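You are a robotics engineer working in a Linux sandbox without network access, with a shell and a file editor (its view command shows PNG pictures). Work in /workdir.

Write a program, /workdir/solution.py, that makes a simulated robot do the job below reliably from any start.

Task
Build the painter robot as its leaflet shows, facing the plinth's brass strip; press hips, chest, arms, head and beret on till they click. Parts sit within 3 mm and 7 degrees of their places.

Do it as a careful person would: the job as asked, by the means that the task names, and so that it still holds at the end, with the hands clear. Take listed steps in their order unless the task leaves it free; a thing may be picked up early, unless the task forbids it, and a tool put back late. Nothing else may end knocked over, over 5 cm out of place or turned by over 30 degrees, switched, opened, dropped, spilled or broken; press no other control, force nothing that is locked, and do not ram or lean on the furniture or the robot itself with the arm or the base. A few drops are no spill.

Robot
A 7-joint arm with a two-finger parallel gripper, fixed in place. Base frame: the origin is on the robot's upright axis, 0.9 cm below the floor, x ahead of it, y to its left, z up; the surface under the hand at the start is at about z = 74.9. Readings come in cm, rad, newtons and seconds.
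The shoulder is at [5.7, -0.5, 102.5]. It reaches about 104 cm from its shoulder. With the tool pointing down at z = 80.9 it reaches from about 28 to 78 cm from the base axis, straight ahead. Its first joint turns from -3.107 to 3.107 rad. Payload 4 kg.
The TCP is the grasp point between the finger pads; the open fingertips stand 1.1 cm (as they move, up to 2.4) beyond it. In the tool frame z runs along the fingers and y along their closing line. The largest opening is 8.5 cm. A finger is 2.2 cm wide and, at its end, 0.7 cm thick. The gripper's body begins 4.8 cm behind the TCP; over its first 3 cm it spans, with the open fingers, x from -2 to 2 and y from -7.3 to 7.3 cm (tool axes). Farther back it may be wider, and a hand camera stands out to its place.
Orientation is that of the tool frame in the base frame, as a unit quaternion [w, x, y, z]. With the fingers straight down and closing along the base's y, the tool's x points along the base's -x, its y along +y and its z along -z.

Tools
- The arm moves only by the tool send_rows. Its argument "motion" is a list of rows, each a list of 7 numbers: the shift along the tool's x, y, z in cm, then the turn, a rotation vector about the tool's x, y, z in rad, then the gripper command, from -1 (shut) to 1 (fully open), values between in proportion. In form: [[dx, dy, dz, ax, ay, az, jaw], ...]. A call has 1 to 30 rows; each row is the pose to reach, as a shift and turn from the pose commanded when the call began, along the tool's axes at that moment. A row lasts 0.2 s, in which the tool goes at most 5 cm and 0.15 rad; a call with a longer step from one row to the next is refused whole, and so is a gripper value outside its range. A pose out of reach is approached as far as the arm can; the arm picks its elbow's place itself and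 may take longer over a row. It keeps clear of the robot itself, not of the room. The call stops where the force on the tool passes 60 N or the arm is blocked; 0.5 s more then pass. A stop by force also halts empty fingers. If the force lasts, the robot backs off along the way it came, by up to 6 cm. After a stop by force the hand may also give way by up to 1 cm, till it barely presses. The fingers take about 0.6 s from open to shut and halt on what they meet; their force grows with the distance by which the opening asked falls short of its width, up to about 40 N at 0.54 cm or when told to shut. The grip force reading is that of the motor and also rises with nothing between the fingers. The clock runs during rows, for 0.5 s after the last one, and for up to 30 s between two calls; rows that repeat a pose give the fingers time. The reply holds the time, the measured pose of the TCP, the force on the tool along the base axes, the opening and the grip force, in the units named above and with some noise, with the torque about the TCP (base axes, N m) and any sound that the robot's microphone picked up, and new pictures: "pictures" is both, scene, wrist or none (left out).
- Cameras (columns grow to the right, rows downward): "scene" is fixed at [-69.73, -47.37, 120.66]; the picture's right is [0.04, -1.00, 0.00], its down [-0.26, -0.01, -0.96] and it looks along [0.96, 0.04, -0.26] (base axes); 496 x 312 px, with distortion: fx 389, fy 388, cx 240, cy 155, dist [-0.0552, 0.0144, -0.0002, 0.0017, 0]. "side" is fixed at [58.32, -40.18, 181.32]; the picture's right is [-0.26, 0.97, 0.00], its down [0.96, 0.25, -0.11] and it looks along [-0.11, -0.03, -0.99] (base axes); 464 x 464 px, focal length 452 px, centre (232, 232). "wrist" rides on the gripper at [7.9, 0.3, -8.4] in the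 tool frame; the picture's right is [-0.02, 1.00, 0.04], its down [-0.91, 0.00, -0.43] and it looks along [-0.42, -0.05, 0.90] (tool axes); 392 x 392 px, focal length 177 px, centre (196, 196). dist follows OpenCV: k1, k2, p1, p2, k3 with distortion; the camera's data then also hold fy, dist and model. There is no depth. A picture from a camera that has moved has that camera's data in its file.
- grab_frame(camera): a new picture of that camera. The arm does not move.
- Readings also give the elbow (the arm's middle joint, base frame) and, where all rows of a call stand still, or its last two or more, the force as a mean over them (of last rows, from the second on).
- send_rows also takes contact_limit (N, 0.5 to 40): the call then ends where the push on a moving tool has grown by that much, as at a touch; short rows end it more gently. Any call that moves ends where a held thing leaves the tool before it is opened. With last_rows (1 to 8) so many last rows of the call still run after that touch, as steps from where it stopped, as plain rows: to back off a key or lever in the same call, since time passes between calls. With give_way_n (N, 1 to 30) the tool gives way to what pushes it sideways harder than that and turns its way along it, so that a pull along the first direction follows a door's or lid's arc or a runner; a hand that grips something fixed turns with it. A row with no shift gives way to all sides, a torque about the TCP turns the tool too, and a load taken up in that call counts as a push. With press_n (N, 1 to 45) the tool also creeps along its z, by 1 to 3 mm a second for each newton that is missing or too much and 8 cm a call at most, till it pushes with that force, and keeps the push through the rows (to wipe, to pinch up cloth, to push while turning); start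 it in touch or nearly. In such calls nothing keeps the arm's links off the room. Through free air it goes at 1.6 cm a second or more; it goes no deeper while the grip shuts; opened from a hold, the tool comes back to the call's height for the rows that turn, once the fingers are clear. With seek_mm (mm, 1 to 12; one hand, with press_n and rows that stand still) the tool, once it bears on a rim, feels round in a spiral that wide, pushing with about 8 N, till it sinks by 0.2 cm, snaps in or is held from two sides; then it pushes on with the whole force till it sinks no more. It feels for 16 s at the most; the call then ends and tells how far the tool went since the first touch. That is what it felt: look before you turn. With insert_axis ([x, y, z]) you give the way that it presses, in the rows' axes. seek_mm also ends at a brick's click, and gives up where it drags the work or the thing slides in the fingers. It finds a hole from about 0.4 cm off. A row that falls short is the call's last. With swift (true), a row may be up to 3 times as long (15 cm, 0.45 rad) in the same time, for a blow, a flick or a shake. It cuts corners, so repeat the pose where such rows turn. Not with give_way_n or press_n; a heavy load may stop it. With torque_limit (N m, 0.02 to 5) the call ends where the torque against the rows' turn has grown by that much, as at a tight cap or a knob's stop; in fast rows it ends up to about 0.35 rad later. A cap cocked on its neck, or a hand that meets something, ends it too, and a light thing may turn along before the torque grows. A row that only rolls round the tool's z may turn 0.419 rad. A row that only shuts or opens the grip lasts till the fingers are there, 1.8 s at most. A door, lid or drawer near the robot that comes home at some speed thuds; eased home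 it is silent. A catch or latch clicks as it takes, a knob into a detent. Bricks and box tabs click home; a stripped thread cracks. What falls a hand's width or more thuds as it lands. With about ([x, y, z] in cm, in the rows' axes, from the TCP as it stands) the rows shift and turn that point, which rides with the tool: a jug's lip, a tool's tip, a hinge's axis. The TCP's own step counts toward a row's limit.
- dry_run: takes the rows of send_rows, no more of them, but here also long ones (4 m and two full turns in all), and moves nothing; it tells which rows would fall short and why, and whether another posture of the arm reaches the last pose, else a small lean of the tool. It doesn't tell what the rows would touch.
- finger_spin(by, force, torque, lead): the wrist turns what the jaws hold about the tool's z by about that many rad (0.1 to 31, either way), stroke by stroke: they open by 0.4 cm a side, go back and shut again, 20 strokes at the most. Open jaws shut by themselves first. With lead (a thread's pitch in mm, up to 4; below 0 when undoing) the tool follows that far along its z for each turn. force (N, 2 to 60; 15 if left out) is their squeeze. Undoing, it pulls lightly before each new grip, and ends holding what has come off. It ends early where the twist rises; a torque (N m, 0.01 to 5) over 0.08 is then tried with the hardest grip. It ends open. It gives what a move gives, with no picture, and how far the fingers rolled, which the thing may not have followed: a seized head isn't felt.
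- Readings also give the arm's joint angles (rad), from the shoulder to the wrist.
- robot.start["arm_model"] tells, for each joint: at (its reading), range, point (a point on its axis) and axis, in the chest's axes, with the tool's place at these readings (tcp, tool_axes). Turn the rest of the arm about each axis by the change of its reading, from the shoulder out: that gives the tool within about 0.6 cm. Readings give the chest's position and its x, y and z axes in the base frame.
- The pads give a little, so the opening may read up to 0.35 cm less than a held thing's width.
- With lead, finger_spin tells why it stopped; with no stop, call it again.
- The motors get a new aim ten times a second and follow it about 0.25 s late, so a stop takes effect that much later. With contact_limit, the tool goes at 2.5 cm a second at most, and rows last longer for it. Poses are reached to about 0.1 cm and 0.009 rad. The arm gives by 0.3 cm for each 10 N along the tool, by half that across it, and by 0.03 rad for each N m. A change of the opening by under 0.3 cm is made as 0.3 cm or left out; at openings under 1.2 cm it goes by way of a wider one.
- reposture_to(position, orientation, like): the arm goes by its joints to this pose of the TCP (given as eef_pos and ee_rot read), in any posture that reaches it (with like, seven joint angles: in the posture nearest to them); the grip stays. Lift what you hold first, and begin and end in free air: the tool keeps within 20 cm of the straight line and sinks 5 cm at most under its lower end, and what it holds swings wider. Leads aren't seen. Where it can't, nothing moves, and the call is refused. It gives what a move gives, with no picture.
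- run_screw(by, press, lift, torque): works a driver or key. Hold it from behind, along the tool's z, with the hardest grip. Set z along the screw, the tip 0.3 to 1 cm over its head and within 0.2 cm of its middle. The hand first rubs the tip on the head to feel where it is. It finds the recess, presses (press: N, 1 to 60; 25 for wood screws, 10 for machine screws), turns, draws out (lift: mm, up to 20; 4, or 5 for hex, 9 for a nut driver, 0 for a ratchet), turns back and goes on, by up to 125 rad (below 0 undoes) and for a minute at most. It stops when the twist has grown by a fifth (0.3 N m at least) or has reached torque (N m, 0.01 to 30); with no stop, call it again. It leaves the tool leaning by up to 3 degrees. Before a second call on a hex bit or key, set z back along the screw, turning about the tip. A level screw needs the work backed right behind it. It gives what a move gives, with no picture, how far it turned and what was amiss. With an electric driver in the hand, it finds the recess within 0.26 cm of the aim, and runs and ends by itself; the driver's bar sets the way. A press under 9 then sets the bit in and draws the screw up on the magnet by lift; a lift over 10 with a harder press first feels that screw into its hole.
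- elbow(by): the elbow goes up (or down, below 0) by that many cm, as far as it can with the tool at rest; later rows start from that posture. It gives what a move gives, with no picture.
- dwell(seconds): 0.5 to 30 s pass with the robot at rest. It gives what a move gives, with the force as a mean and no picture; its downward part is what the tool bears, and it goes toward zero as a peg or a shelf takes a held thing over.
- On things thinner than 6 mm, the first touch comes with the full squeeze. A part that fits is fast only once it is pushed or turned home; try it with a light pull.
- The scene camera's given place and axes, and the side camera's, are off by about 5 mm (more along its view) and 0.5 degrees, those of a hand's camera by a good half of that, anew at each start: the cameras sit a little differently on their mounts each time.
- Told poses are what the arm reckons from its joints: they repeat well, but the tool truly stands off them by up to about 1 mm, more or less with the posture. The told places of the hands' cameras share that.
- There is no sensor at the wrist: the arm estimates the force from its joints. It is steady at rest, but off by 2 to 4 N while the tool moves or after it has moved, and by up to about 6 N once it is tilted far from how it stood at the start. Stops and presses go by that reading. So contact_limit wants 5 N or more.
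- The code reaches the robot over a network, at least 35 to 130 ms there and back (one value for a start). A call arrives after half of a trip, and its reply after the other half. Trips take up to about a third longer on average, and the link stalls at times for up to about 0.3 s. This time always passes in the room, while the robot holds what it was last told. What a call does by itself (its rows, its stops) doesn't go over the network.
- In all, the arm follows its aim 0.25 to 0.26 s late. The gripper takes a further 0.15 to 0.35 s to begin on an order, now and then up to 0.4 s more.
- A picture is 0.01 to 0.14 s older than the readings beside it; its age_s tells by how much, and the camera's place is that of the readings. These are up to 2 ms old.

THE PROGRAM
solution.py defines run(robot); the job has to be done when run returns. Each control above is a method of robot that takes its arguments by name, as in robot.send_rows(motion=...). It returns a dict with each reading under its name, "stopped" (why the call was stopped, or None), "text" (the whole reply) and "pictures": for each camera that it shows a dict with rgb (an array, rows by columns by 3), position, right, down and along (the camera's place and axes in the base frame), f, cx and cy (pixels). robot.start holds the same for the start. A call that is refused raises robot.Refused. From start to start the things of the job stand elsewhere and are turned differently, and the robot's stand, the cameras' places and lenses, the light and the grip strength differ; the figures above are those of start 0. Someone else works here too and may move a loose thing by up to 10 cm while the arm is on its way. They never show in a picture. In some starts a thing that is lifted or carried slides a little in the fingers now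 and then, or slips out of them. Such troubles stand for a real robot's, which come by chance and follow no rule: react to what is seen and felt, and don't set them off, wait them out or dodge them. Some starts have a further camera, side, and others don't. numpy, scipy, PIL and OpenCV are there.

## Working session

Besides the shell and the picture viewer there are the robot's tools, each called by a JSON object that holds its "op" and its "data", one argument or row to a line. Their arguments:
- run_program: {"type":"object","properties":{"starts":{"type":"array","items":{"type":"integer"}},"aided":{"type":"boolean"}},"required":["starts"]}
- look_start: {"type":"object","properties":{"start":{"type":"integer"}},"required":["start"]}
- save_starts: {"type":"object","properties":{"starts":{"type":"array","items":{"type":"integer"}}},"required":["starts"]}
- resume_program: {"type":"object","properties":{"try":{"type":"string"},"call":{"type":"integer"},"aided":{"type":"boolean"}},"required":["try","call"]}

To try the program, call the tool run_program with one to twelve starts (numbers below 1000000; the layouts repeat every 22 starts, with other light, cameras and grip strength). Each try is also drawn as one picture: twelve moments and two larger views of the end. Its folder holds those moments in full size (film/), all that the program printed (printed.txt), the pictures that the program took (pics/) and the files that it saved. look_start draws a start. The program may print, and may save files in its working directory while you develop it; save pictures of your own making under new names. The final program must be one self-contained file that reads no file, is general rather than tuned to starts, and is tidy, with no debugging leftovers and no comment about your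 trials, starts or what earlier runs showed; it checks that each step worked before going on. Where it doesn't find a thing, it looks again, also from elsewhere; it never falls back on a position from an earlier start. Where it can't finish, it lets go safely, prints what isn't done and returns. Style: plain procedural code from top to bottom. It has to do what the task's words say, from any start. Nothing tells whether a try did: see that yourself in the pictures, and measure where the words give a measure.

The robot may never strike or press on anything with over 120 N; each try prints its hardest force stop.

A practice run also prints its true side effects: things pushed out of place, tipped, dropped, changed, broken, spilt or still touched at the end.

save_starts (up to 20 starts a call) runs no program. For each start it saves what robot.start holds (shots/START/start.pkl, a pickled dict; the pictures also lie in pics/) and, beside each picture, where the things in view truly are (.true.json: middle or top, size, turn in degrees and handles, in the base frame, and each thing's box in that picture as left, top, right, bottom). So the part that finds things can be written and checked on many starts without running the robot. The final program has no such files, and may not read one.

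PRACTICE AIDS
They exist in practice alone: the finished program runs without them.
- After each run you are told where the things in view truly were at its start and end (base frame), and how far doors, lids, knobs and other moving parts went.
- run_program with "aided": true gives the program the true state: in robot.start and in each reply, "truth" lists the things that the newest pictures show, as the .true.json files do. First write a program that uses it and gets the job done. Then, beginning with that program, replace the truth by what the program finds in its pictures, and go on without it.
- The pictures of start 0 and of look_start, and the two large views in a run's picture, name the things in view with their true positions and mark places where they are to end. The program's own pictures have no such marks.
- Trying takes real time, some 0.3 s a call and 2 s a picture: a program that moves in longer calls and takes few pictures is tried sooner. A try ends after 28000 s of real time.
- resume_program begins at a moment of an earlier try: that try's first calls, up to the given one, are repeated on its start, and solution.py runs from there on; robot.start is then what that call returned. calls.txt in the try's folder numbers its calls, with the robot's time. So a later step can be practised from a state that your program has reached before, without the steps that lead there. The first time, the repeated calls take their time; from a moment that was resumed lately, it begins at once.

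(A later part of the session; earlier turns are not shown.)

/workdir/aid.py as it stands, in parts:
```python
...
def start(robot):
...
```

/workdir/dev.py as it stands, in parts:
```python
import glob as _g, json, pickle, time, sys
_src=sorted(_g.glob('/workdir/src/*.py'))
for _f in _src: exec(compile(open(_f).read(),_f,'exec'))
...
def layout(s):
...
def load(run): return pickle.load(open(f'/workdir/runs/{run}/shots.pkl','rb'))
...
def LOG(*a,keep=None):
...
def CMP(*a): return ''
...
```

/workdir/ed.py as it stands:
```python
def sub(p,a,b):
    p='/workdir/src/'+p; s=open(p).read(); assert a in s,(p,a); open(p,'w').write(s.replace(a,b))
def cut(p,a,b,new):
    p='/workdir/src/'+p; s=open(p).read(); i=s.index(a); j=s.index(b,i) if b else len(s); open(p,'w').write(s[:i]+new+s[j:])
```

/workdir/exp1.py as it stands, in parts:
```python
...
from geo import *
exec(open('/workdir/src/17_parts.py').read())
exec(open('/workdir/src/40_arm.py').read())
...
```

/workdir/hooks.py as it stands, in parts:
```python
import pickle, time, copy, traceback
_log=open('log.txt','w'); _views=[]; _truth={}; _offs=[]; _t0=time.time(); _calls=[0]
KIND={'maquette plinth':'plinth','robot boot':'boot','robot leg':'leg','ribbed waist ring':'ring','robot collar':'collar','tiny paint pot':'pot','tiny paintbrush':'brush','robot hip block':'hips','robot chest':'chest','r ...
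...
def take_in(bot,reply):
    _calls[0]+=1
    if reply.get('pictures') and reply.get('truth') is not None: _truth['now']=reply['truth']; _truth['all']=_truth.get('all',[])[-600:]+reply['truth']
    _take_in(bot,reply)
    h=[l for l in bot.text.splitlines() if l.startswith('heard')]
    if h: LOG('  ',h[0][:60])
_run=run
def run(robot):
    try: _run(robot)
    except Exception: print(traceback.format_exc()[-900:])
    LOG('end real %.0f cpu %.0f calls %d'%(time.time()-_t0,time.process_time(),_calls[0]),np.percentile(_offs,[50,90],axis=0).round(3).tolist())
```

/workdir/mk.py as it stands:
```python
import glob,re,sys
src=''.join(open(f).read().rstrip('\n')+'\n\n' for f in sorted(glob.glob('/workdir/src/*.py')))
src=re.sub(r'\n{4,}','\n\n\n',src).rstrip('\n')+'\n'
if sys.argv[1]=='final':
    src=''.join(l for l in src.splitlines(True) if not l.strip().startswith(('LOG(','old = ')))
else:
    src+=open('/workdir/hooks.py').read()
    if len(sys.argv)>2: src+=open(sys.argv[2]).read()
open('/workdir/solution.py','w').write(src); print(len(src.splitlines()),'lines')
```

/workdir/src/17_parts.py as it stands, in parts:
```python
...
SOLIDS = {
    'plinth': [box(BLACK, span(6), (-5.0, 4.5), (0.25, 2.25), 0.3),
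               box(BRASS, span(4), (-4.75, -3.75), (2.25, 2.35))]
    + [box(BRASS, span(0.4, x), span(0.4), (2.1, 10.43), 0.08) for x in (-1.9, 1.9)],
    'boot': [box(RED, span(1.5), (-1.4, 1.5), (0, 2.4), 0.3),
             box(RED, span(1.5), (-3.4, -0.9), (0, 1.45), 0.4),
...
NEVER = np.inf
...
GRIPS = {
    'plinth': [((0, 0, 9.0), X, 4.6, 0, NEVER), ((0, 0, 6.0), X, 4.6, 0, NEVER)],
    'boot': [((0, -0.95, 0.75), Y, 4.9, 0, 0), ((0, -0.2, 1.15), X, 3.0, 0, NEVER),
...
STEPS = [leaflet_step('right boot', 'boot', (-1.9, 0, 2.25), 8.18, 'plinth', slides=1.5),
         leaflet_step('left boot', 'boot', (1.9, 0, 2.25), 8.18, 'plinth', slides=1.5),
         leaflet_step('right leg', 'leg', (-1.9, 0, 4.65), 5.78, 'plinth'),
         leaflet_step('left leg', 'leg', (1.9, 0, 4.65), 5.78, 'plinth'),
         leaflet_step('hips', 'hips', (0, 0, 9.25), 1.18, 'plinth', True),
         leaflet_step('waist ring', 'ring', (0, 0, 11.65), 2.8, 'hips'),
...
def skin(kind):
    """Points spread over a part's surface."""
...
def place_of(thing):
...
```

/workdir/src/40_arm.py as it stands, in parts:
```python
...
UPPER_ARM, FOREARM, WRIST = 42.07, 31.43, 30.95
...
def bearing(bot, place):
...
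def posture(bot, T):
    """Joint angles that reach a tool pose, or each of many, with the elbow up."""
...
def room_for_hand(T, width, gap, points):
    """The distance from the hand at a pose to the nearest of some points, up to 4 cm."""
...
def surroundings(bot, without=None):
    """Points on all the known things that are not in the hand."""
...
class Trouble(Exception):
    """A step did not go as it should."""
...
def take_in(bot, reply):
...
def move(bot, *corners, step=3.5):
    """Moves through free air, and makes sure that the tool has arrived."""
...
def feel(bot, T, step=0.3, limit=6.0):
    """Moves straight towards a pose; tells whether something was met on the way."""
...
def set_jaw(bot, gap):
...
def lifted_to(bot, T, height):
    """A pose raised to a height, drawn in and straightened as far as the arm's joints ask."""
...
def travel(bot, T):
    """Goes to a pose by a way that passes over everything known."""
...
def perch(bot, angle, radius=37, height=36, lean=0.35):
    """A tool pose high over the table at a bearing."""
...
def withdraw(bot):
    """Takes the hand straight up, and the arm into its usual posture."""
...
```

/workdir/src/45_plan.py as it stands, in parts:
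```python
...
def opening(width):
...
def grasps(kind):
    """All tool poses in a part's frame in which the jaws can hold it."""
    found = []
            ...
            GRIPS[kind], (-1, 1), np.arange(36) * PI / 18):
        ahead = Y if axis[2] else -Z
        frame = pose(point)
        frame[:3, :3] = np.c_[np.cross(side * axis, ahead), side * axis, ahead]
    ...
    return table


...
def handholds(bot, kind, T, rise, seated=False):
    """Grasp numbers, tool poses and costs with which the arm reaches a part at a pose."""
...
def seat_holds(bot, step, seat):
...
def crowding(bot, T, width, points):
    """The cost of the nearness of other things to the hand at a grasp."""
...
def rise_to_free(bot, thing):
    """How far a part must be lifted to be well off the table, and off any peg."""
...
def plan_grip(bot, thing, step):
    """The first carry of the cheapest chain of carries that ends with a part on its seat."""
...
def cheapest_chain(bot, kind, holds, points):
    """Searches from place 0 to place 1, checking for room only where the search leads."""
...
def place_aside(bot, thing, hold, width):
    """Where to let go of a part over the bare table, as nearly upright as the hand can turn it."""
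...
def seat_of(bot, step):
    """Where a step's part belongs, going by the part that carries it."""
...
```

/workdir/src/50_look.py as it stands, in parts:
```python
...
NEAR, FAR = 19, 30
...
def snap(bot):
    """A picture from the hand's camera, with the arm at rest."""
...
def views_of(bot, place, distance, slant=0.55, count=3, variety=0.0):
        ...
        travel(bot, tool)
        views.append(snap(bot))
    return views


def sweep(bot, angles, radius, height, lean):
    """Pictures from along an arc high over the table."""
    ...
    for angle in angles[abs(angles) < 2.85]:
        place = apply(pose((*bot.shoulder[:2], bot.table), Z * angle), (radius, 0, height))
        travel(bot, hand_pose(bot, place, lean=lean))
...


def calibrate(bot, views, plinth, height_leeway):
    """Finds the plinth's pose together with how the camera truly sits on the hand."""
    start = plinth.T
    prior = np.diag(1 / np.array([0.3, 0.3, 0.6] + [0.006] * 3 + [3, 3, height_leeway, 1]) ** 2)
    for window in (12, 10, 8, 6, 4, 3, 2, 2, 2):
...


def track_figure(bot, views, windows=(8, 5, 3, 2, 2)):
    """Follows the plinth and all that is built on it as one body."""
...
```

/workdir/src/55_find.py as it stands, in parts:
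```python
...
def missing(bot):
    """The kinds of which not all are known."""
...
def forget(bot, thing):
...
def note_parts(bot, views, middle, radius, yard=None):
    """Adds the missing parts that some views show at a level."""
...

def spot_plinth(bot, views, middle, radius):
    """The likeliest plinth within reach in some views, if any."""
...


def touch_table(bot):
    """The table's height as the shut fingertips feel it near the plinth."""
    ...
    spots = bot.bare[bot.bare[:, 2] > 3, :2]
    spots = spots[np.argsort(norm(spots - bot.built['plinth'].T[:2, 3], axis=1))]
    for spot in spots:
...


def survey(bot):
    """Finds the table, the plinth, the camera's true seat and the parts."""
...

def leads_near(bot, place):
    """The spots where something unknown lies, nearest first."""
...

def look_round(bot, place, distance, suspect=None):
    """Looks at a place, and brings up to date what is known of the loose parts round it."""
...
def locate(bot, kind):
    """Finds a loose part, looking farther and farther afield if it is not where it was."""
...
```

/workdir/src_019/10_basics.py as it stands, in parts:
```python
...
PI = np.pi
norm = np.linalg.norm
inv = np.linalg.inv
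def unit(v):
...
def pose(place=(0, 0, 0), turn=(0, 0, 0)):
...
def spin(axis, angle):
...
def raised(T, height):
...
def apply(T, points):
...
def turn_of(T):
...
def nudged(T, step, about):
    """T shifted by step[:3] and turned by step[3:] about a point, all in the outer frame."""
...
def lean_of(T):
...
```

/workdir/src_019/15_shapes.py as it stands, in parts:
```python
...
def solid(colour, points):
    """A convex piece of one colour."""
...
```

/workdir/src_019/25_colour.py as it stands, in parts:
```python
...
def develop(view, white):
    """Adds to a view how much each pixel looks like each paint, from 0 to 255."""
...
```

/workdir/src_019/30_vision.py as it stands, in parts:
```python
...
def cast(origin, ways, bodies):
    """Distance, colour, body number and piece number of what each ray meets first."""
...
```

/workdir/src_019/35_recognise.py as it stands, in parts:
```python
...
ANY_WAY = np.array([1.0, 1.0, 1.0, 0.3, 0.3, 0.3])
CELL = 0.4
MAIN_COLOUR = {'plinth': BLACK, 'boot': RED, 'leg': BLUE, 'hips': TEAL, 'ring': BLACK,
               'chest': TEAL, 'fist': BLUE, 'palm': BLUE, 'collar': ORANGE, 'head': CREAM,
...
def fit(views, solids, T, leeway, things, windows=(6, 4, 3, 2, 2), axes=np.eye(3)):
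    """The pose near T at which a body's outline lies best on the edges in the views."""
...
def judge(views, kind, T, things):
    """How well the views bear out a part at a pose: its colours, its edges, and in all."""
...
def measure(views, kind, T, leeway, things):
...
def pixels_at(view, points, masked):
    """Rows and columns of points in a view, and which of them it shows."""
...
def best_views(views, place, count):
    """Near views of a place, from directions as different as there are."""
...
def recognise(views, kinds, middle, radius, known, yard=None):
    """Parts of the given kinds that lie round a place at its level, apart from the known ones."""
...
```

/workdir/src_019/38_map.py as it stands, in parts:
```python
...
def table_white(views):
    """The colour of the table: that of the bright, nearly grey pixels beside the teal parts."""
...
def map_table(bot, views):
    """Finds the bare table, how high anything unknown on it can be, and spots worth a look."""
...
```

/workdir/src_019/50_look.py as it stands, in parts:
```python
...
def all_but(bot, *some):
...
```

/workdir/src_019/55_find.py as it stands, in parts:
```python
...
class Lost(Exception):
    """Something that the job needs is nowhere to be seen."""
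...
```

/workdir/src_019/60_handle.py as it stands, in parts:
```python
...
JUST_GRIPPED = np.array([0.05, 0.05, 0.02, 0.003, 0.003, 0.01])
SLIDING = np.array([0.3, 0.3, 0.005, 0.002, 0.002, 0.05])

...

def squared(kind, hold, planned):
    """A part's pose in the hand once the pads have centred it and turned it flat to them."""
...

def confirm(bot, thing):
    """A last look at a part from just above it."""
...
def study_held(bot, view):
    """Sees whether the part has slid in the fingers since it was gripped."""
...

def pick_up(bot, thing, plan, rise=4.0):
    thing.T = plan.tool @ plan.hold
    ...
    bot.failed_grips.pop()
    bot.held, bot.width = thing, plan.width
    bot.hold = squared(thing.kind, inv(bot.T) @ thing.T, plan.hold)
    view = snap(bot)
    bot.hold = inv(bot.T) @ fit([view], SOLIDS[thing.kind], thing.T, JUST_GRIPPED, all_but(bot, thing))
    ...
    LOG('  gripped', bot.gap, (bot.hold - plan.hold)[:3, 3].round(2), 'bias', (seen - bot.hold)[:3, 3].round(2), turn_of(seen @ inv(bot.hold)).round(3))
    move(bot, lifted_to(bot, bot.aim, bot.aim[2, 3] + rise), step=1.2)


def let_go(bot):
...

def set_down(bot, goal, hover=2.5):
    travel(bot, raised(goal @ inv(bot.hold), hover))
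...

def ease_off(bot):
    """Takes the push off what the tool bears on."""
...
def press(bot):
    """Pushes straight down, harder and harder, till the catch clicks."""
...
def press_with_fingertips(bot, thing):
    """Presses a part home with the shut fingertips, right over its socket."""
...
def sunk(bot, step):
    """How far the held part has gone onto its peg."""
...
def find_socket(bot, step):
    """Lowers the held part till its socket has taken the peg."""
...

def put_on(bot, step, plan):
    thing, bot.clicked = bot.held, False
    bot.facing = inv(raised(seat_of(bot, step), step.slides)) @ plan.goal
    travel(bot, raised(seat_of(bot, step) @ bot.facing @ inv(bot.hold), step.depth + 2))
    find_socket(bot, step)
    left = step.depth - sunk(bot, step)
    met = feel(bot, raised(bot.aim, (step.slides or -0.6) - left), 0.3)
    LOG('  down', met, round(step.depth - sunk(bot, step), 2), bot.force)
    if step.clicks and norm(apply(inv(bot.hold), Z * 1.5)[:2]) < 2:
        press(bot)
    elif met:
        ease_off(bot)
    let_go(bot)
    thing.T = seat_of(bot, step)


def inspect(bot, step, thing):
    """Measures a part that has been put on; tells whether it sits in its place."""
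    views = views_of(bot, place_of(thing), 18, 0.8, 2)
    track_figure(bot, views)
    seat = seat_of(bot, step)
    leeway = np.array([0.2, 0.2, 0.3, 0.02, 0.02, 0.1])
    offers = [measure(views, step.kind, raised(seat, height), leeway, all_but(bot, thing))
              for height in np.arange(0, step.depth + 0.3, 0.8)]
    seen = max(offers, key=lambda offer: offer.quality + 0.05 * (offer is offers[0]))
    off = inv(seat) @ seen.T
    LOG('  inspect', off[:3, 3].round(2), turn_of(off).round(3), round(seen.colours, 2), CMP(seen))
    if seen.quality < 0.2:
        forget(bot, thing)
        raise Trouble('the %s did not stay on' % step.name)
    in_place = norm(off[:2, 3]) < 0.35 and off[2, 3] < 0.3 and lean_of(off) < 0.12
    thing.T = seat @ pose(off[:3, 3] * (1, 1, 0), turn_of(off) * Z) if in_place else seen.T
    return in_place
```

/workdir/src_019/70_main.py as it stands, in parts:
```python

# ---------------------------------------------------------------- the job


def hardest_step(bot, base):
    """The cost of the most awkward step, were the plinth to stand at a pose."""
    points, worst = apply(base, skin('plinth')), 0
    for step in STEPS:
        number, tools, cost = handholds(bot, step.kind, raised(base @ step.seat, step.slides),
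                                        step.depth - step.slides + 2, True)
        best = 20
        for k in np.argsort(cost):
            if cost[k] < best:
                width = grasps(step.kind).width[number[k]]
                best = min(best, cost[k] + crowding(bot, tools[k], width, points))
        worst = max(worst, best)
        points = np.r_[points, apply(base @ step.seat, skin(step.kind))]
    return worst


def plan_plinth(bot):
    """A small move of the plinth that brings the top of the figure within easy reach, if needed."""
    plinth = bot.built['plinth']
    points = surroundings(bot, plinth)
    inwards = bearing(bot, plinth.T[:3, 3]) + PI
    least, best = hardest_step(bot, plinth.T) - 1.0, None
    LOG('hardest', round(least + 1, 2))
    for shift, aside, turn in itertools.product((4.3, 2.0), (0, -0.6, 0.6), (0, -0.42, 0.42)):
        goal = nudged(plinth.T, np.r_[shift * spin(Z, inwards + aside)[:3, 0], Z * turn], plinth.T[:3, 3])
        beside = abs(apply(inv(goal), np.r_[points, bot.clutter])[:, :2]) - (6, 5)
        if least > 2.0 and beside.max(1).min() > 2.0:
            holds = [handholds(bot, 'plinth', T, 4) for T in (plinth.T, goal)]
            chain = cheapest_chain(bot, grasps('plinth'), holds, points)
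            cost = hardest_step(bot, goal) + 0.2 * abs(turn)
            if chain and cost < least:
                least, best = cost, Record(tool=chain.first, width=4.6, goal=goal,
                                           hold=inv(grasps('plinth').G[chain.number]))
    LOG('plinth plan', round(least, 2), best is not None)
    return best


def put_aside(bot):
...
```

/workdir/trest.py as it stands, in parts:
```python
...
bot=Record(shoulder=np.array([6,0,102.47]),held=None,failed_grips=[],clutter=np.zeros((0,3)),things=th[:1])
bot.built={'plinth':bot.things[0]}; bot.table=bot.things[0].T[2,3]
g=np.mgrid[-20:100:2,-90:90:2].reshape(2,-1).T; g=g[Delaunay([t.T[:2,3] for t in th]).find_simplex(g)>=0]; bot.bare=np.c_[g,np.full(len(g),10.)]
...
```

```bash
cd /workdir && export OMP_NUM_THREADS=1 && cat > e.py <<'E'
from ed import *
cut('50_look.py',"        place = apply(pose((*bot.shoulder[:2], bot.table), Z * angle), (radius","        views.append(snap(bot))\n    return views\n\n\ndef calibrate","        travel(bot, perch(bot, angle, radius, height, lean))\n")
cut('50_look.py',"def track_figure",None,'''def figure_solids(bot):
    """The plinth and all that is built on it as one body, in the plinth's frame."""
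    return [solid(piece.colour, apply(inv(bot.plinth.T) @ thing.T, piece.points))
            for thing in bot.built.values() for piece in SOLIDS[thing.kind]]


def shift_figure(bot, T):
    change = T @ inv(bot.plinth.T)
    LOG('  figure', (T - bot.plinth.T)[:2, 3].round(2), turn_of(change)[2].round(3))
    for thing in bot.built.values():
        thing.T = change @ thing.T


def track_figure(bot, views):
    """Corrects where the figure stands, and makes sure that the views show it there."""
    figure = list(bot.built.values())
    shift_figure(bot, fit(views, figure_solids(bot), bot.plinth.T, STANDING, all_but(bot, *figure),
                          (8, 5, 3, 2, 2)))
    verdicts = [judge(views, thing.kind, thing.T, all_but(bot, thing))
                for thing in figure[:1] + figure[1:][-5:]]
    LOG('  Q', np.average([v.quality for v in verdicts], weights=[v.shown for v in verdicts]).round(2), round(sum(v.shown for v in verdicts), 1))
    if sum(verdict.shown * (0.25 - verdict.quality) for verdict in verdicts) > 0.03:
        raise Trouble('the plinth is not where it was')


def find_figure(bot):
    """Finds the figure anew from high above, in case it has been pushed."""
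    base = bot.plinth.T
    radius = np.clip(norm(base[:2, 3] - bot.shoulder[:2]) - 20, 30, 50)
    if bot.gap < 6:
        set_jaw(bot, 8.5)
    views = sweep(bot, bearing(bot, base[:3, 3]) + np.array([-0.35, 0, 0.35]), radius, 35, 0.35)
    poses = base @ [pose((x, y, 0), Z * 0.15 * turn)
                    for x, y, turn in itertools.product(range(-13, 14), range(-13, 14), range(-5, 6))]
    aims = np.concatenate([apply(thing.T, skin(thing.kind)) for thing in bot.built.values()])
    score = 0
    for view in views:
        ways = unit(aims[::len(aims) // 300] - view.T[:3, 3])
        reach, colour, body, _ = cast(view.T[:3, 3], ways, [(figure_solids(bot), base)])
        points = apply(inv(base), view.T[:3, 3] + ways[body == 0] * reach[body == 0, None])
        world = points @ np.swapaxes(poses[:, :3, :3], 1, 2) + poses[:, None, :3, 3]
        row, column, shown = pixels_at(view, world, view.blocked)
        score = score + ((view.like[colour[body == 0], row, column] / 255 - 0.45) * shown).mean(1)
    if score.max() > 0 and score[len(poses) // 2] < 0.85 * score.max():
        shift_figure(bot, poses[score.argmax()])
        track_figure(bot, views)
        track_figure(bot, views_of(bot, place_of(list(bot.built.values())[-1]), 22))
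''')
sub('35_recognise.py',"CELL = 0.4\n","STANDING = np.array([0.4, 0.4, 0.002, 2e-4, 2e-4, 0.1])\nCELL = 0.4\n")
import glob
for f in glob.glob('src/*.py'):
    s=open(f).read(); open(f,'w').write(s.replace("bot.built['plinth']","bot.plinth"))

cut('55_find.py',"def survey(","def leads_near",'''def find_plinth(bot):
    """Looks over the table till the plinth shows; gives the views taken."""
    views = []
    for angles, radius in ((np.linspace(-1.4, 1.4, 9), 37), (np.linspace(2.4, -2.4, 17), 52)):
        views += sweep(bot, bot.ahead + angles, radius, 35, 0.35)
        bot.white = table_white(views)
        plinth = spot_plinth(bot, [develop(view, bot.white) for view in views])
        if plinth:
            bot.plinth, bot.table = plinth, plinth.T[2, 3]
            bot.things, bot.built = [plinth], {'plinth': plinth}
            return views
    raise Lost('the plinth was not found')


def survey(bot):
    """Finds the table, the plinth, the camera's true seat and the parts."""
    withdraw(bot)
    bot.eye = np.eye(4)
    views = find_plinth(bot)
    middle = bot.plinth.T[:3, 3]
    views += sweep(bot, bearing(bot, middle) + np.linspace(0.85, -0.85, 7), 58, 33, 0.25)
    map_table(bot, views)
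    close = views_of(bot, middle + 4 * Z, 22, 0.55, 9, 4.0)
    calibrate(bot, close, 3.0)
    LOG('calibrated', bot.eye[:3, 3].round(2), turn_of(bot.eye).round(4), bot.plinth.T[:3, 3].round(2), CMP(bot.plinth))
    if sum(judge([view], 'plinth', bot.plinth.T, []).quality > 0.25 for view in close) < 8:
        raise Trouble('the plinth is not where it was')
    bot.table = bot.plinth.T[2, 3]
    for view in views:
        view.T = view.told @ bot.eye
    note_parts(bot, views + close, bot.plinth.T[:3, 3], 70, bot.yard)
    map_table(bot, views)
    LOG('survey', CMP(*bot.things), missing(bot))
    for lead in leads_near(bot, middle)[:4]:
        if missing(bot):
            look_round(bot, lead + Z, NEAR + 3)
    map_table(bot, views)
    bot.table = bot.plinth.T[2, 3] = touch_table(bot)
    calibrate(bot, close, 0.01)
    bot.home = bot.plinth.T
    LOG('touched', bot.eye[:3, 3].round(2), turn_of(bot.eye).round(4), round(bot.table, 2), CMP(bot.plinth), missing(bot))
    return True


''')
cut('55_find.py',"def spot_plinth","def touch_table",'''def spot_plinth(bot, views):
    """The likeliest plinth within reach in some views, if any."""
    leeway = np.array([1, 1, 1, 0.002, 0.002, 0.3])
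    offers = [measure(best_views(views, place_of(offer), 6), 'plinth', offer.T, leeway, [])
              for level in bot.table + np.array([-1.2, 0, 1.2])
              for offer in recognise(views, ['plinth'], np.r_[bot.shoulder[:2], level], 90, [])
              if norm(offer.T[:2, 3] - bot.shoulder[:2]) < 84]
    return max(offers, key=lambda offer: offer.quality, default=None)


''')
sub('50_look.py',"def calibrate(bot, views, plinth, height_leeway):","def calibrate(bot, views, height_leeway):")
sub('50_look.py',"    start = plinth.T\n","    plinth, start = bot.plinth, bot.plinth.T\n")

# handling
cut('60_handle.py',"def squared(","def confirm","")
sub('60_handle.py',"def pick_up(bot, thing, plan, rise=4.0):","def pick_up(bot, thing, plan):")
sub('60_handle.py','''    bot.held, bot.width = thing, plan.width
    bot.hold = squared(thing.kind, inv(bot.T) @ thing.T, plan.hold)
''','''    bot.held, bot.width = thing, plan.width
    bot.hold = squared(inv(bot.T) @ thing.T, plan.hold)
''')
sub('60_handle.py',"def confirm(",'''def squared(hold, planned):
    """A part's pose in the hand once the pads have centred it and turned it flat to them."""
    middle = apply(hold @ inv(planned), Z * 1.5)
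    return nudged(hold, np.r_[-Y * middle[1], np.cross(hold[:3, :3] @ planned[1, :3], Y)], middle)


def confirm(''')
sub('60_handle.py',"    move(bot, lifted_to(bot, bot.aim, bot.aim[2, 3] + rise), step=1.2)\n",'''    if feel(bot, lifted_to(bot, bot.aim, bot.aim[2, 3] + plan.rise), 0.5,
            30 if thing is bot.plinth else 14):
        raise Trouble('the %s does not come free' % thing.kind)
''')
cut('60_handle.py',"def set_down","def ease_off",'''def set_down(bot, goal):
    travel(bot, lifted_to(bot, raised(goal @ inv(bot.hold), 2.5), 0))
    study_held(bot, snap(bot))
    tool = goal @ inv(bot.hold)
    move(bot, raised(tool, 0.8))
    if feel(bot, raised(tool, -0.8 if bot.held is bot.plinth else -0.3), 0.15, 5):
        ease_off(bot)
    let_go(bot)


''')
cut('60_handle.py',"def put_on",None,'''def put_on(bot, step, plan):
    """Carries the held part over its peg, slides it on, presses it if the grip allows, lets go."""
    thing, bot.clicked = bot.held, False
    bot.facing = inv(raised(seat_of(bot, step), step.slides)) @ plan.goal
    tool = seat_of(bot, step) @ bot.facing @ inv(bot.hold)
    travel(bot, lifted_to(bot, tool, tool[2, 3] + step.depth + 2))
    try:
        find_socket(bot, step)
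        left = step.depth - sunk(bot, step)
        met = feel(bot, raised(bot.aim, (step.slides or -0.6) - left), 0.3)
        LOG('  down', met, round(step.depth - sunk(bot, step), 2), bot.force)
        if step.clicks and norm(apply(bot.hold, Z * 1.5)[:2]) < 2.5:
            press(bot)
        elif met:
            ease_off(bot)
    except Slipped as slip:
        print(slip)
    let_go(bot)
    thing.T = seat_of(bot, step)


def inspect(bot, step, thing):
    """Measures a part that has been put on; gives its pose as seen from its seat."""
    views = views_of(bot, place_of(thing), 18, 0.8, 2)
    track_figure(bot, views)
    seat, others = seat_of(bot, step), all_but(bot, thing)
    offers = [measure(views, step.kind, raised(seat, height), ON_PEG, others)
              for height in np.arange(0, step.depth + 0.3, 0.6)]
    seen = max(offers, key=lambda offer: offer.quality + 0.05 * (offer is offers[0]))
    if seen.quality < 0.45:
        seen = max(seen, measure(views, step.kind, seen.T, ANY_WAY, others),
                   key=lambda offer: offer.quality)
    LOG('  inspect', (inv(seat) @ seen.T)[:3, 3].round(2), turn_of(inv(seat) @ seen.T).round(3), round(seen.colours, 2), CMP(seen))
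    if seen.quality < 0.2 and not (step.clicks and bot.clicked):
        forget(bot, thing)
        raise Trouble('the %s did not stay on' % step.name)
    thing.T = seen.T
    return inv(seat) @ seen.T
''')
sub('60_handle.py',"SLIDING = ","ON_PEG = np.array([0.2, 0.2, 0.3, 0.02, 0.02, 0.1])\nSLIDING = ")
open('src/70_main.py','w').write('''
# ---------------------------------------------------------------- the job

TOLD_SURFACE = 74.9


def hardest_step(bot, base):
    """The cost of the most awkward step, were the plinth to stand at a pose."""
    points, worst = apply(base, skin('plinth')), 0
    for step in STEPS:
        number, tools, cost = seat_holds(bot, step, base @ step.seat)
        best = 30
        for k in np.argsort(cost):
            if cost[k] < best:
                width = grasps(step.kind).width[number[k]]
                best = min(best, cost[k] + crowding(bot, tools[k], width, points))
        worst = max(worst, best)
        points = np.r_[points, apply(base @ step.seat, skin(step.kind))]
    return worst


def plan_plinth(bot):
    """A small move of the plinth that brings the top of the figure within easy reach, if needed."""
    points = surroundings(bot, bot.plinth)
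    beside = np.r_[points, bot.clutter[bot.clutter[:, 2] > bot.table + 2]]
    middle = bot.home[:3, 3]
    least, best = hardest_step(bot, bot.plinth.T) - 1.5, None
    LOG('hardest', round(least + 1.5, 2))
    for shift, turn, aside in itertools.product((4.2, 2, 8), (0, -0.42, 0.42, -0.9, 0.9),
                                                (0, -0.5, 0.5, -1, 1)):
        way = -spin(Z, bearing(bot, middle) + aside)[:3, 0]
        goal = nudged(bot.home, np.r_[shift * way, Z * turn], middle)
        room = (abs(apply(inv(goal), beside)[:, :2]) - (6, 5)).max(1).min(initial=9)
        cost = 0.2 * abs(turn) + 0.4 * max(2.5 - room, 0) ** 2 + 8 * (shift > 5 or abs(turn) > 0.5)
        if room > 0.7 and cost + 3 < least:
            cost += hardest_step(bot, goal)
            holds = [handholds(bot, 'plinth', T, 2) for T in (bot.plinth.T, goal)]
            plan = cheapest_chain(bot, 'plinth', holds, points) if cost < least else None
            if plan:
                least, best, plan.rise = cost, plan, 2
                LOG('plinth plan', shift, turn, aside, round(room, 1), round(cost, 2))
    return best


def bring_plinth_near(bot):
    plan = plan_plinth(bot)
    if plan:
        pick_up(bot, bot.plinth, plan)
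        set_down(bot, plan.goal)
        bot.plinth.T = plan.goal
        track_figure(bot, views_of(bot, plan.goal[:3, 3] + 4 * Z, 22))
    return True


def build(bot, step):
    """One carry towards a step of the leaflet; tells whether the step is then done."""
    LOG('==', step.name, bot.text[:13].split()[1])
    thing = locate(bot, step.kind)
    plan = plan_grip(bot, thing, step)
    LOG('  plan', plan.final, plan.width, round(plan.cost, 1), 'tilts', round(PI - lean_of(plan.tool), 2), round(PI - lean_of(plan.goal @ inv(plan.hold)), 2))
    pick_up(bot, thing, plan)
    if not plan.final:
        set_down(bot, plan.goal)
        return False
    put_on(bot, step, plan)
    off = inspect(bot, step, thing)
    for _ in range(3):
        if step.clicks and not bot.clicked and norm(off[:2, 3]) < 0.45 and lean_of(off) < 0.3:
            press_with_fingertips(bot, thing)
            off = inspect(bot, step, thing)
    if norm(off[:2, 3]) < 0.33 and off[2, 3] < 0.3 and lean_of(off) < 0.12:
        thing.T = seat_of(bot, step) @ pose(off[:3, 3] * (1, 1, 0), turn_of(off) * Z)
    elif step.clicks and bot.clicked:
        thing.T = seat_of(bot, step)
    else:
        return False
    if step.clicks and not bot.clicked:
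        print('the %s sits in its place, but no click was heard' % step.name)
    bot.built[step.name] = thing
    return True


def review(bot):
    """Looks the finished figure over, and takes back the steps whose parts have come off."""
    views = views_of(bot, apply(bot.plinth.T, (0, -4, 21)), 20, 0.8, 2)
    track_figure(bot, views)
    for step in STEPS[-2:]:
        thing = bot.built[step.name]
        verdict = judge(views, step.kind, thing.T, all_but(bot, thing))
        LOG('review', step.kind, round(verdict.shown, 1), round(verdict.colours, 2))
        if verdict.shown > 0.5 and verdict.colours < 0.25:
            forget(bot, bot.built.pop(step.name))
    return True


def recover(bot, trouble):
    """After a mishap: gets the hand empty and into free air, and checks on the figure."""
    bot.aim = bot.T
    if bot.held and bot.held is bot.plinth:
        lower_and_let_go(bot, trouble)
        bot.plinth.T = pose(np.r_[bot.plinth.T[:2, 3], bot.table], turn_of(bot.plinth.T) * Z)
    elif isinstance(trouble, Slipped):
        forget(bot, bot.held)
        bot.held = None
    rise = rise_to_free(bot, bot.held) if bot.held else 3
    if feel(bot, lifted_to(bot, bot.aim, bot.aim[2, 3] + rise), 0.5, 12) and bot.held:
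        let_go(bot)
    if isinstance(trouble, Unreached):
        withdraw(bot)
    if bot.held:
        set_down(bot, place_aside(bot, bot.held, bot.hold, bot.width))
    if bot.built:
        find_figure(bot)


def lower_and_let_go(bot, trouble):
    if not isinstance(trouble, Slipped):
        feel(bot, raised(bot.aim, bot.table - bot.aim[2, 3]))
    let_go(bot)


def persist(bot, task, *arguments):
    """Goes on with a task till it tells that it is done, recovering from mishaps on the way."""
    trouble = None
    for _ in range(12):
        try:
            if trouble:
                recover(bot, trouble)
                trouble = None
            if task(bot, *arguments):
                return
        except Trouble as mishap:
            trouble = mishap
            print(trouble)
            LOG('  TROUBLE', trouble, (bot.T[:3, 3] - Z * bot.table).round(1))
    raise Lost('too many tries have failed')


def steps_left(bot):
    return [step for step in STEPS if step.name not in bot.built]


def run(robot):
    bot = Record(robot=robot, shoulder=np.add(robot.start['chest position'], (6, 0, 0)),
                 table=TOLD_SURFACE, eye=np.eye(4), white=np.full(3, 160), things=[], built={},
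                 last_seen={}, failed_grips=[], clutter=np.zeros((0, 3)), held=None, jaw=1.0,
                 clicked=False)
    take_in(bot, robot.start)
    bot.aim, bot.ahead = bot.T, bearing(bot, bot.T[:3, 3])
    bot.camera = apply(inv(bot.T), bot.pictures['wrist']['position'])
    try:
        persist(bot, survey)
        persist(bot, bring_plinth_near)
        for _ in range(3):
            if steps_left(bot):
                for step in steps_left(bot):
                    persist(bot, build, step)
                persist(bot, review)
    except Lost as reason:
        print('Stopping: %s.' % reason)
    try:
        if bot.held:
            lower_and_let_go(bot, None)
        travel(bot, perch(bot, bearing(bot, bot.T[:3, 3]), 33, 38))
    except Trouble as trouble:
        print(trouble)
    if steps_left(bot):
        print('Not done: %s.' % ', '.join(step.name for step in steps_left(bot)))
    else:
        print('The painter robot is built.')
''')
E
python e.py; grep -n "inv(bot.hold), Z \* 1.5" src_019/*.py; sed -i "s/bot.built={'plinth':bot.things\[0\]};/bot.built={'plinth':bot.things[0]}; bot.plinth=bot.things[0]; bot.home=bot.plinth.T;/" tplan.py trest.py; (python tplan.py 11 16 19 7 10 0 1 2 3 4 5 > /tmp/p1.txt & python tplan.py 6 8 9 12 13 14 15 17 18 20 21 > /tmp/p2.txt; wait); cat /tmp/p1.txt /tmp/p2.txt
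```

```text
src_019/60_handle.py:184:    if step.clicks and norm(apply(inv(bot.hold), Z * 1.5)[:2]) < 2:
hardest 30.0
11 43s boot9.8(10,10)(10,10) leg1.3(10,10) leg1.8(10,10) hips12.7(40,50)(10,10) ring4.0(10,10) chest10.3(50,40)(10,10) palm99.0FAIL collar5.7(10,10) head3.0(10,10) beret6.2(20,20) pot7.0(20,20) brush1.9(10,10)
hardest 4.61
16 16s boot4.7(10,10) boot4.3(0,0) leg1.5(10,10) hips9.2(50,40) chest16.5(0,0)(50,40) palm11.9(0,0)(20,20) collar6.0(10,10) head2.1(10,10) beret5.5(10,10) pot6.7(20,20) brush2.0(10,10)
hardest 3.21
19 14s hips11.7(40,50)(0,0) chest15.9(0,0)(50,40)(0,0) collar8.4(20,20) head3.2(20,20) beret5.2(10,10) pot6.3(20,20) brush1.4(10,10)
hardest 3.07
7 4s hips10.4(40,50) chest10.2(50,40)(0,0) fist10.3(20,20)(0,0) palm5.6(10,10) pot3.8(10,10)
hardest 2.75
10 6s boot3.6(10,10) hips13.5(0,0)(50,40) chest17.5(20,20)(50,40)(0,0) fist4.3(0,0) palm4.8(10,10) collar5.8(10,10) pot3.4(10,10) brush2.4(10,10)
hardest 2.25
0 5s boot9.6(20,20)(0,0) hips13.5(0,0)(40,50) chest16.8(10,10)(50,40)(0,0)
hardest 2.22
1 5s hips14.4(0,0)(40,50)(0,0) chest16.0(0,0)(50,40)(0,0) palm4.6(0,0)
hardest 2.2
2 4s hips11.0(40,50)(0,0) chest10.2(50,40)(0,0) fist4.3(0,0) palm5.7(10,10)
hardest 2.2
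3 4s hips11.4(40,50)(0,0) chest15.2(0,0)(50,40)(0,0) beret4.3(0,0)
hardest 2.2
4 4s boot5.0(10,10) hips14.1(0,0)(50,40) chest9.8(40,50)(0,0) palm4.6(0,0)
hardest 2.19
5 6s boot4.8(10,10) hips11.1(40,50)(0,0) chest15.5(0,0)(50,40)(0,0) fist4.0(0,0) collar5.2(10,10)
hardest 2.28
6 10s boot6.8(0,0)(0,0) boot8.3(10,10)(0,0) leg1.3(10,10) leg2.1(10,10) hips13.4(0,0)(50,40) chest15.7(0,0)(50,40)(0,0) head2.1(10,10)
hardest 2.2
8 4s boot4.5(10,10) hips11.6(40,50)(0,0) chest15.5(0,0)(50,40)(0,0)
hardest 2.28
9 4s hips9.8(50,40) chest16.4(0,0)(50,40)(0,0)
hardest 2.24
12 6s boot6.6(20,20) hips15.1(10,10)(40,50)(0,0) chest16.3(0,0)(40,50)(0,0) fist4.7(10,10) palm4.4(0,0) head1.5(10,10) beret6.1(20,20) pot3.2(10,10)
hardest 2.17
13 4s hips9.2(50,40) chest15.1(0,0)(50,40)(0,0) palm4.6(0,0) brush1.4(10,10)
hardest 2.29
14 5s boot6.4(0,0)(0,0) hips9.5(50,40) chest15.4(0,0)(50,40)(0,0)
hardest 2.23
15 4s boot3.8(10,10) leg4.7(30,30) hips11.3(40,50)(0,0) chest15.1(0,0)(50,40)(0,0)
hardest 2.23
17 4s boot4.6(0,0) hips13.2(10,10)(50,40) chest9.7(40,50)(0,0) collar4.6(0,0)
hardest 2.19
18 9s hips12.8(10,10)(50,40) chest9.8(40,50)(0,0) collar5.8(10,10)
hardest 2.3
20 4s boot4.2(0,0) chest15.7(0,0)(50,40)(0,0)
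hardest 2.19
21 10s leg2.6(20,20) hips14.4(0,0)(40,50)(0,0) chest19.5(30,30)(40,50)(0,0) collar5.7(0,0) beret6.9(20,20) brush1.4(10,10)
```

```bash
cd /workdir && export OMP_NUM_THREADS=1 && python - <<'E'
from ed import *
sub('60_handle.py',"norm(apply(bot.hold, Z * 1.5)[:2]) < 2.5","norm(apply(inv(bot.hold), Z * 1.5)[:2]) < 2")
from dev import *
bot=Record(**pickle.load(open('/tmp/019_start33_0.pkl','rb'))); bot.plinth=bot.built['plinth']; bot.home=bot.plinth.T
g=grasps('plinth'); print(len(g.G), sorted(set(g.G[abs(g.G[:,2,2]+1)<1e-3,2,3].round(1))))
print([len(handholds(bot,'plinth',bot.plinth.T,r)[0]) for r in (0,1,2)])
T=bot.plinth.T@g.G[0]; print(T[:3,3],posture(bot,T),norm(T[:3,3]-WRIST*T[:3,2]-bot.shoulder))
E
```

```text
743 [np.float64(6.7), np.float64(7.2), np.float64(7.6), np.float64(7.8), np.float64(7.9), np.float64(8.1), np.float64(9.7), np.float64(10.2), np.float64(10.6), np.float64(10.8), np.float64(10.9), np.float64(11.1)]
[0, 0, 0]
[ 66.78 -39.17  84.34] [-0.57  1.36 -0.    0.09  0.    1.69 -1.64] 73.42692454757926
```

```bash
cd /workdir && export OMP_NUM_THREADS=1 && python - <<'E'
from ed import *
sub('17_parts.py',"'plinth': [((0, 0, 9.0), X, 4.6, 0, NEVER), ((0, 0, 6.0), X, 4.6, 0, NEVER)],","'plinth': [((0, 0, 8.0), unit(X + roll * Z), 4.6 + abs(roll) * 2, abs(roll) * 30, NEVER)\n               for roll in (0, -0.06, 0.06)],")
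sub('45_plan.py',"        ahead = Y if axis[2] else -Z\n","        ahead = Y if axis is Z else unit(axis * axis[2] - Z)\n")
E
python tplan.py 11; python - <<'E'
from dev import *
bot=Record(**pickle.load(open('/tmp/019_start33_0.pkl','rb'))); bot.plinth=bot.built['plinth']; bot.home=bot.plinth.T
p=plan_plinth(bot); print(p.tool,posture(bot,p.tool))
E
for s in 0 11 16; do python - <<E
from dev import *
print([t['centre'] for t in layout($s) if 'plinth' in t['name']])
E
done; grep -h calibrated runs/019_start{22,33,38}/log.txt
```

```text
hardest 30.0
plinth plan 4.2 -0.42 0.5 1.6 9.17
plinth plan 4.2 -0.42 1 3.1 8.86
11 27s boot9.7(10,10)(10,10) leg1.5(10,10) hips11.7(40,50)(0,0) ring4.0(10,10) chest10.1(50,40)(10,10) palm16.1(30,30) collar5.3(10,10) head2.5(10,10) beret5.7(10,10) pot5.0(20,20)
hardest 30.0
plinth plan 4.2 -0.42 0.5 1.6 9.18
plinth plan 2 -0.42 0 2.4 8.85
[[  0.6    0.8    0.05  66.74]
 [  0.8   -0.6   -0.04 -39.15]
 [ -0.     0.06  -1.    83.32]
 [  0.     0.     0.     1.  ]] [-0.57  1.2  -0.    0.49  0.01  1.4   1.5 ]
[[49.5, -40.8, 80.1]]
[[66.7, -39.4, 78.9]]
[[74.9, -4.6, 78.6]]
calibrated [ 0.2  -0.06 -0.12] [ 0.0002 -0.0029 -0.0005] [ 49.66 -40.62  74.29] 0.74 plinth q0.75 E(0.04 -0.04 -0.10 y-0 t0) #24
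calibrated [ 0.38 -0.16  0.14] [ 0.0053 -0.0076  0.0018] [ 66.78 -39.19  74.56] 0.73 plinth q0.60 E(-0.06 0.02 -0.12 y0 t0) #24
calibrated [ 0.12 -0.25  0.68] [-0.0028 -0.002  -0.001 ] [74.73 -4.48 74.68] 0.65 plinth q0.66 E(-0.03 -0.08 -0.10 y0 t0) #24
```

```bash
cd /workdir && export OMP_NUM_THREADS=1 && python - <<'E'
from dev import *
bot=Record(**pickle.load(open('/tmp/019_start33_0.pkl','rb'))); bot.plinth=bot.built['plinth']; bot.home=bot.plinth.T
m=bot.home[:3,3]; st=STEPS[8]
for shift,turn,aside in ((2,-.42,0),(4.2,-.42,0),(4.2,-.42,.5),(4.2,-.42,1),(4.5,-.47,.7),(4.2,-.9,.5),(8,-.42,1),(8,-.9,1)):
    base=nudged(bot.home,np.r_[-shift*spin(Z,bearing(bot,m)+aside)[:3,0],Z*turn],m)
    pts=np.concatenate([apply(base@s.seat,skin(s.kind)) for s in STEPS[:8]])
    n,tl,c=seat_holds(bot,st,base@st.seat); w=grasps('palm').width
    r=np.array([room_for_hand(t,1.6,opening(1.6),pts) for t in tl]); cr=np.array([crowding(bot,t,1.6,pts) for t in tl])
    print(shift,turn,aside,round(hardest_step(bot,base),1),[(round(c[k],1),round(r[k],2),round(np.degrees(PI-lean_of(tl[k])))) for k in np.argsort(c+cr)[:3]].__repr__().replace('np.float64',''))
E
```

```text
2 -0.42 0 8.8 [((7.8), (0.38), 50), ((7.8), (0.38), 50), ((7.5), (0.13), 50)]
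4.2 -0.42 0 8.7 [((7.7), (0.38), 50), ((7.8), (0.38), 50), ((7.5), (0.13), 50)]
4.2 -0.42 0.5 8.7 [((7.7), (0.38), 50), ((7.8), (0.38), 50), ((7.5), (0.13), 50)]
4.2 -0.42 1 9.2 [((7.8), (0.38), 50), ((7.8), (0.38), 50), ((7.5), (0.13), 50)]
4.5 -0.47 0.7 8.7 [((7.7), (0.38), 50), ((7.8), (0.38), 50), ((7.5), (0.13), 50)]
4.2 -0.9 0.5 3.6 [((1.7), (0.24), 10), ((2.3), (0.24), 10), ((7.7), (0.38), 50)]
8 -0.42 1 8.8 [((7.8), (0.38), 50), ((7.8), (0.38), 50), ((7.5), (0.13), 50)]
8 -0.9 1 3.4 [((1.7), (0.24), 10), ((2.2), (0.24), 10), ((7.7), (0.38), 50)]
```

```bash
cd /workdir && export OMP_NUM_THREADS=1 && python - <<'E'
s=open('hooks.py').read()
s=s.replace("    if h: LOG('  ',h[0][:60])\n","    if h: LOG('  ',h[0][:60])\n    _txt.write('%d %s\\n'%(_calls[0]-1,bot.text.replace('\\n',' | '))); _txt.flush()\n").replace("_log=open","_txt=open('texts.txt','w'); _log=open")
open('hooks.py','w').write(s)
E
python mk.py dev && python -m pyflakes solution.py 2>&1 | head; python -c "import solution"; rm -f log.txt texts.txt
```

```text
2002 lines
python3.13: No module named pyflakes
```

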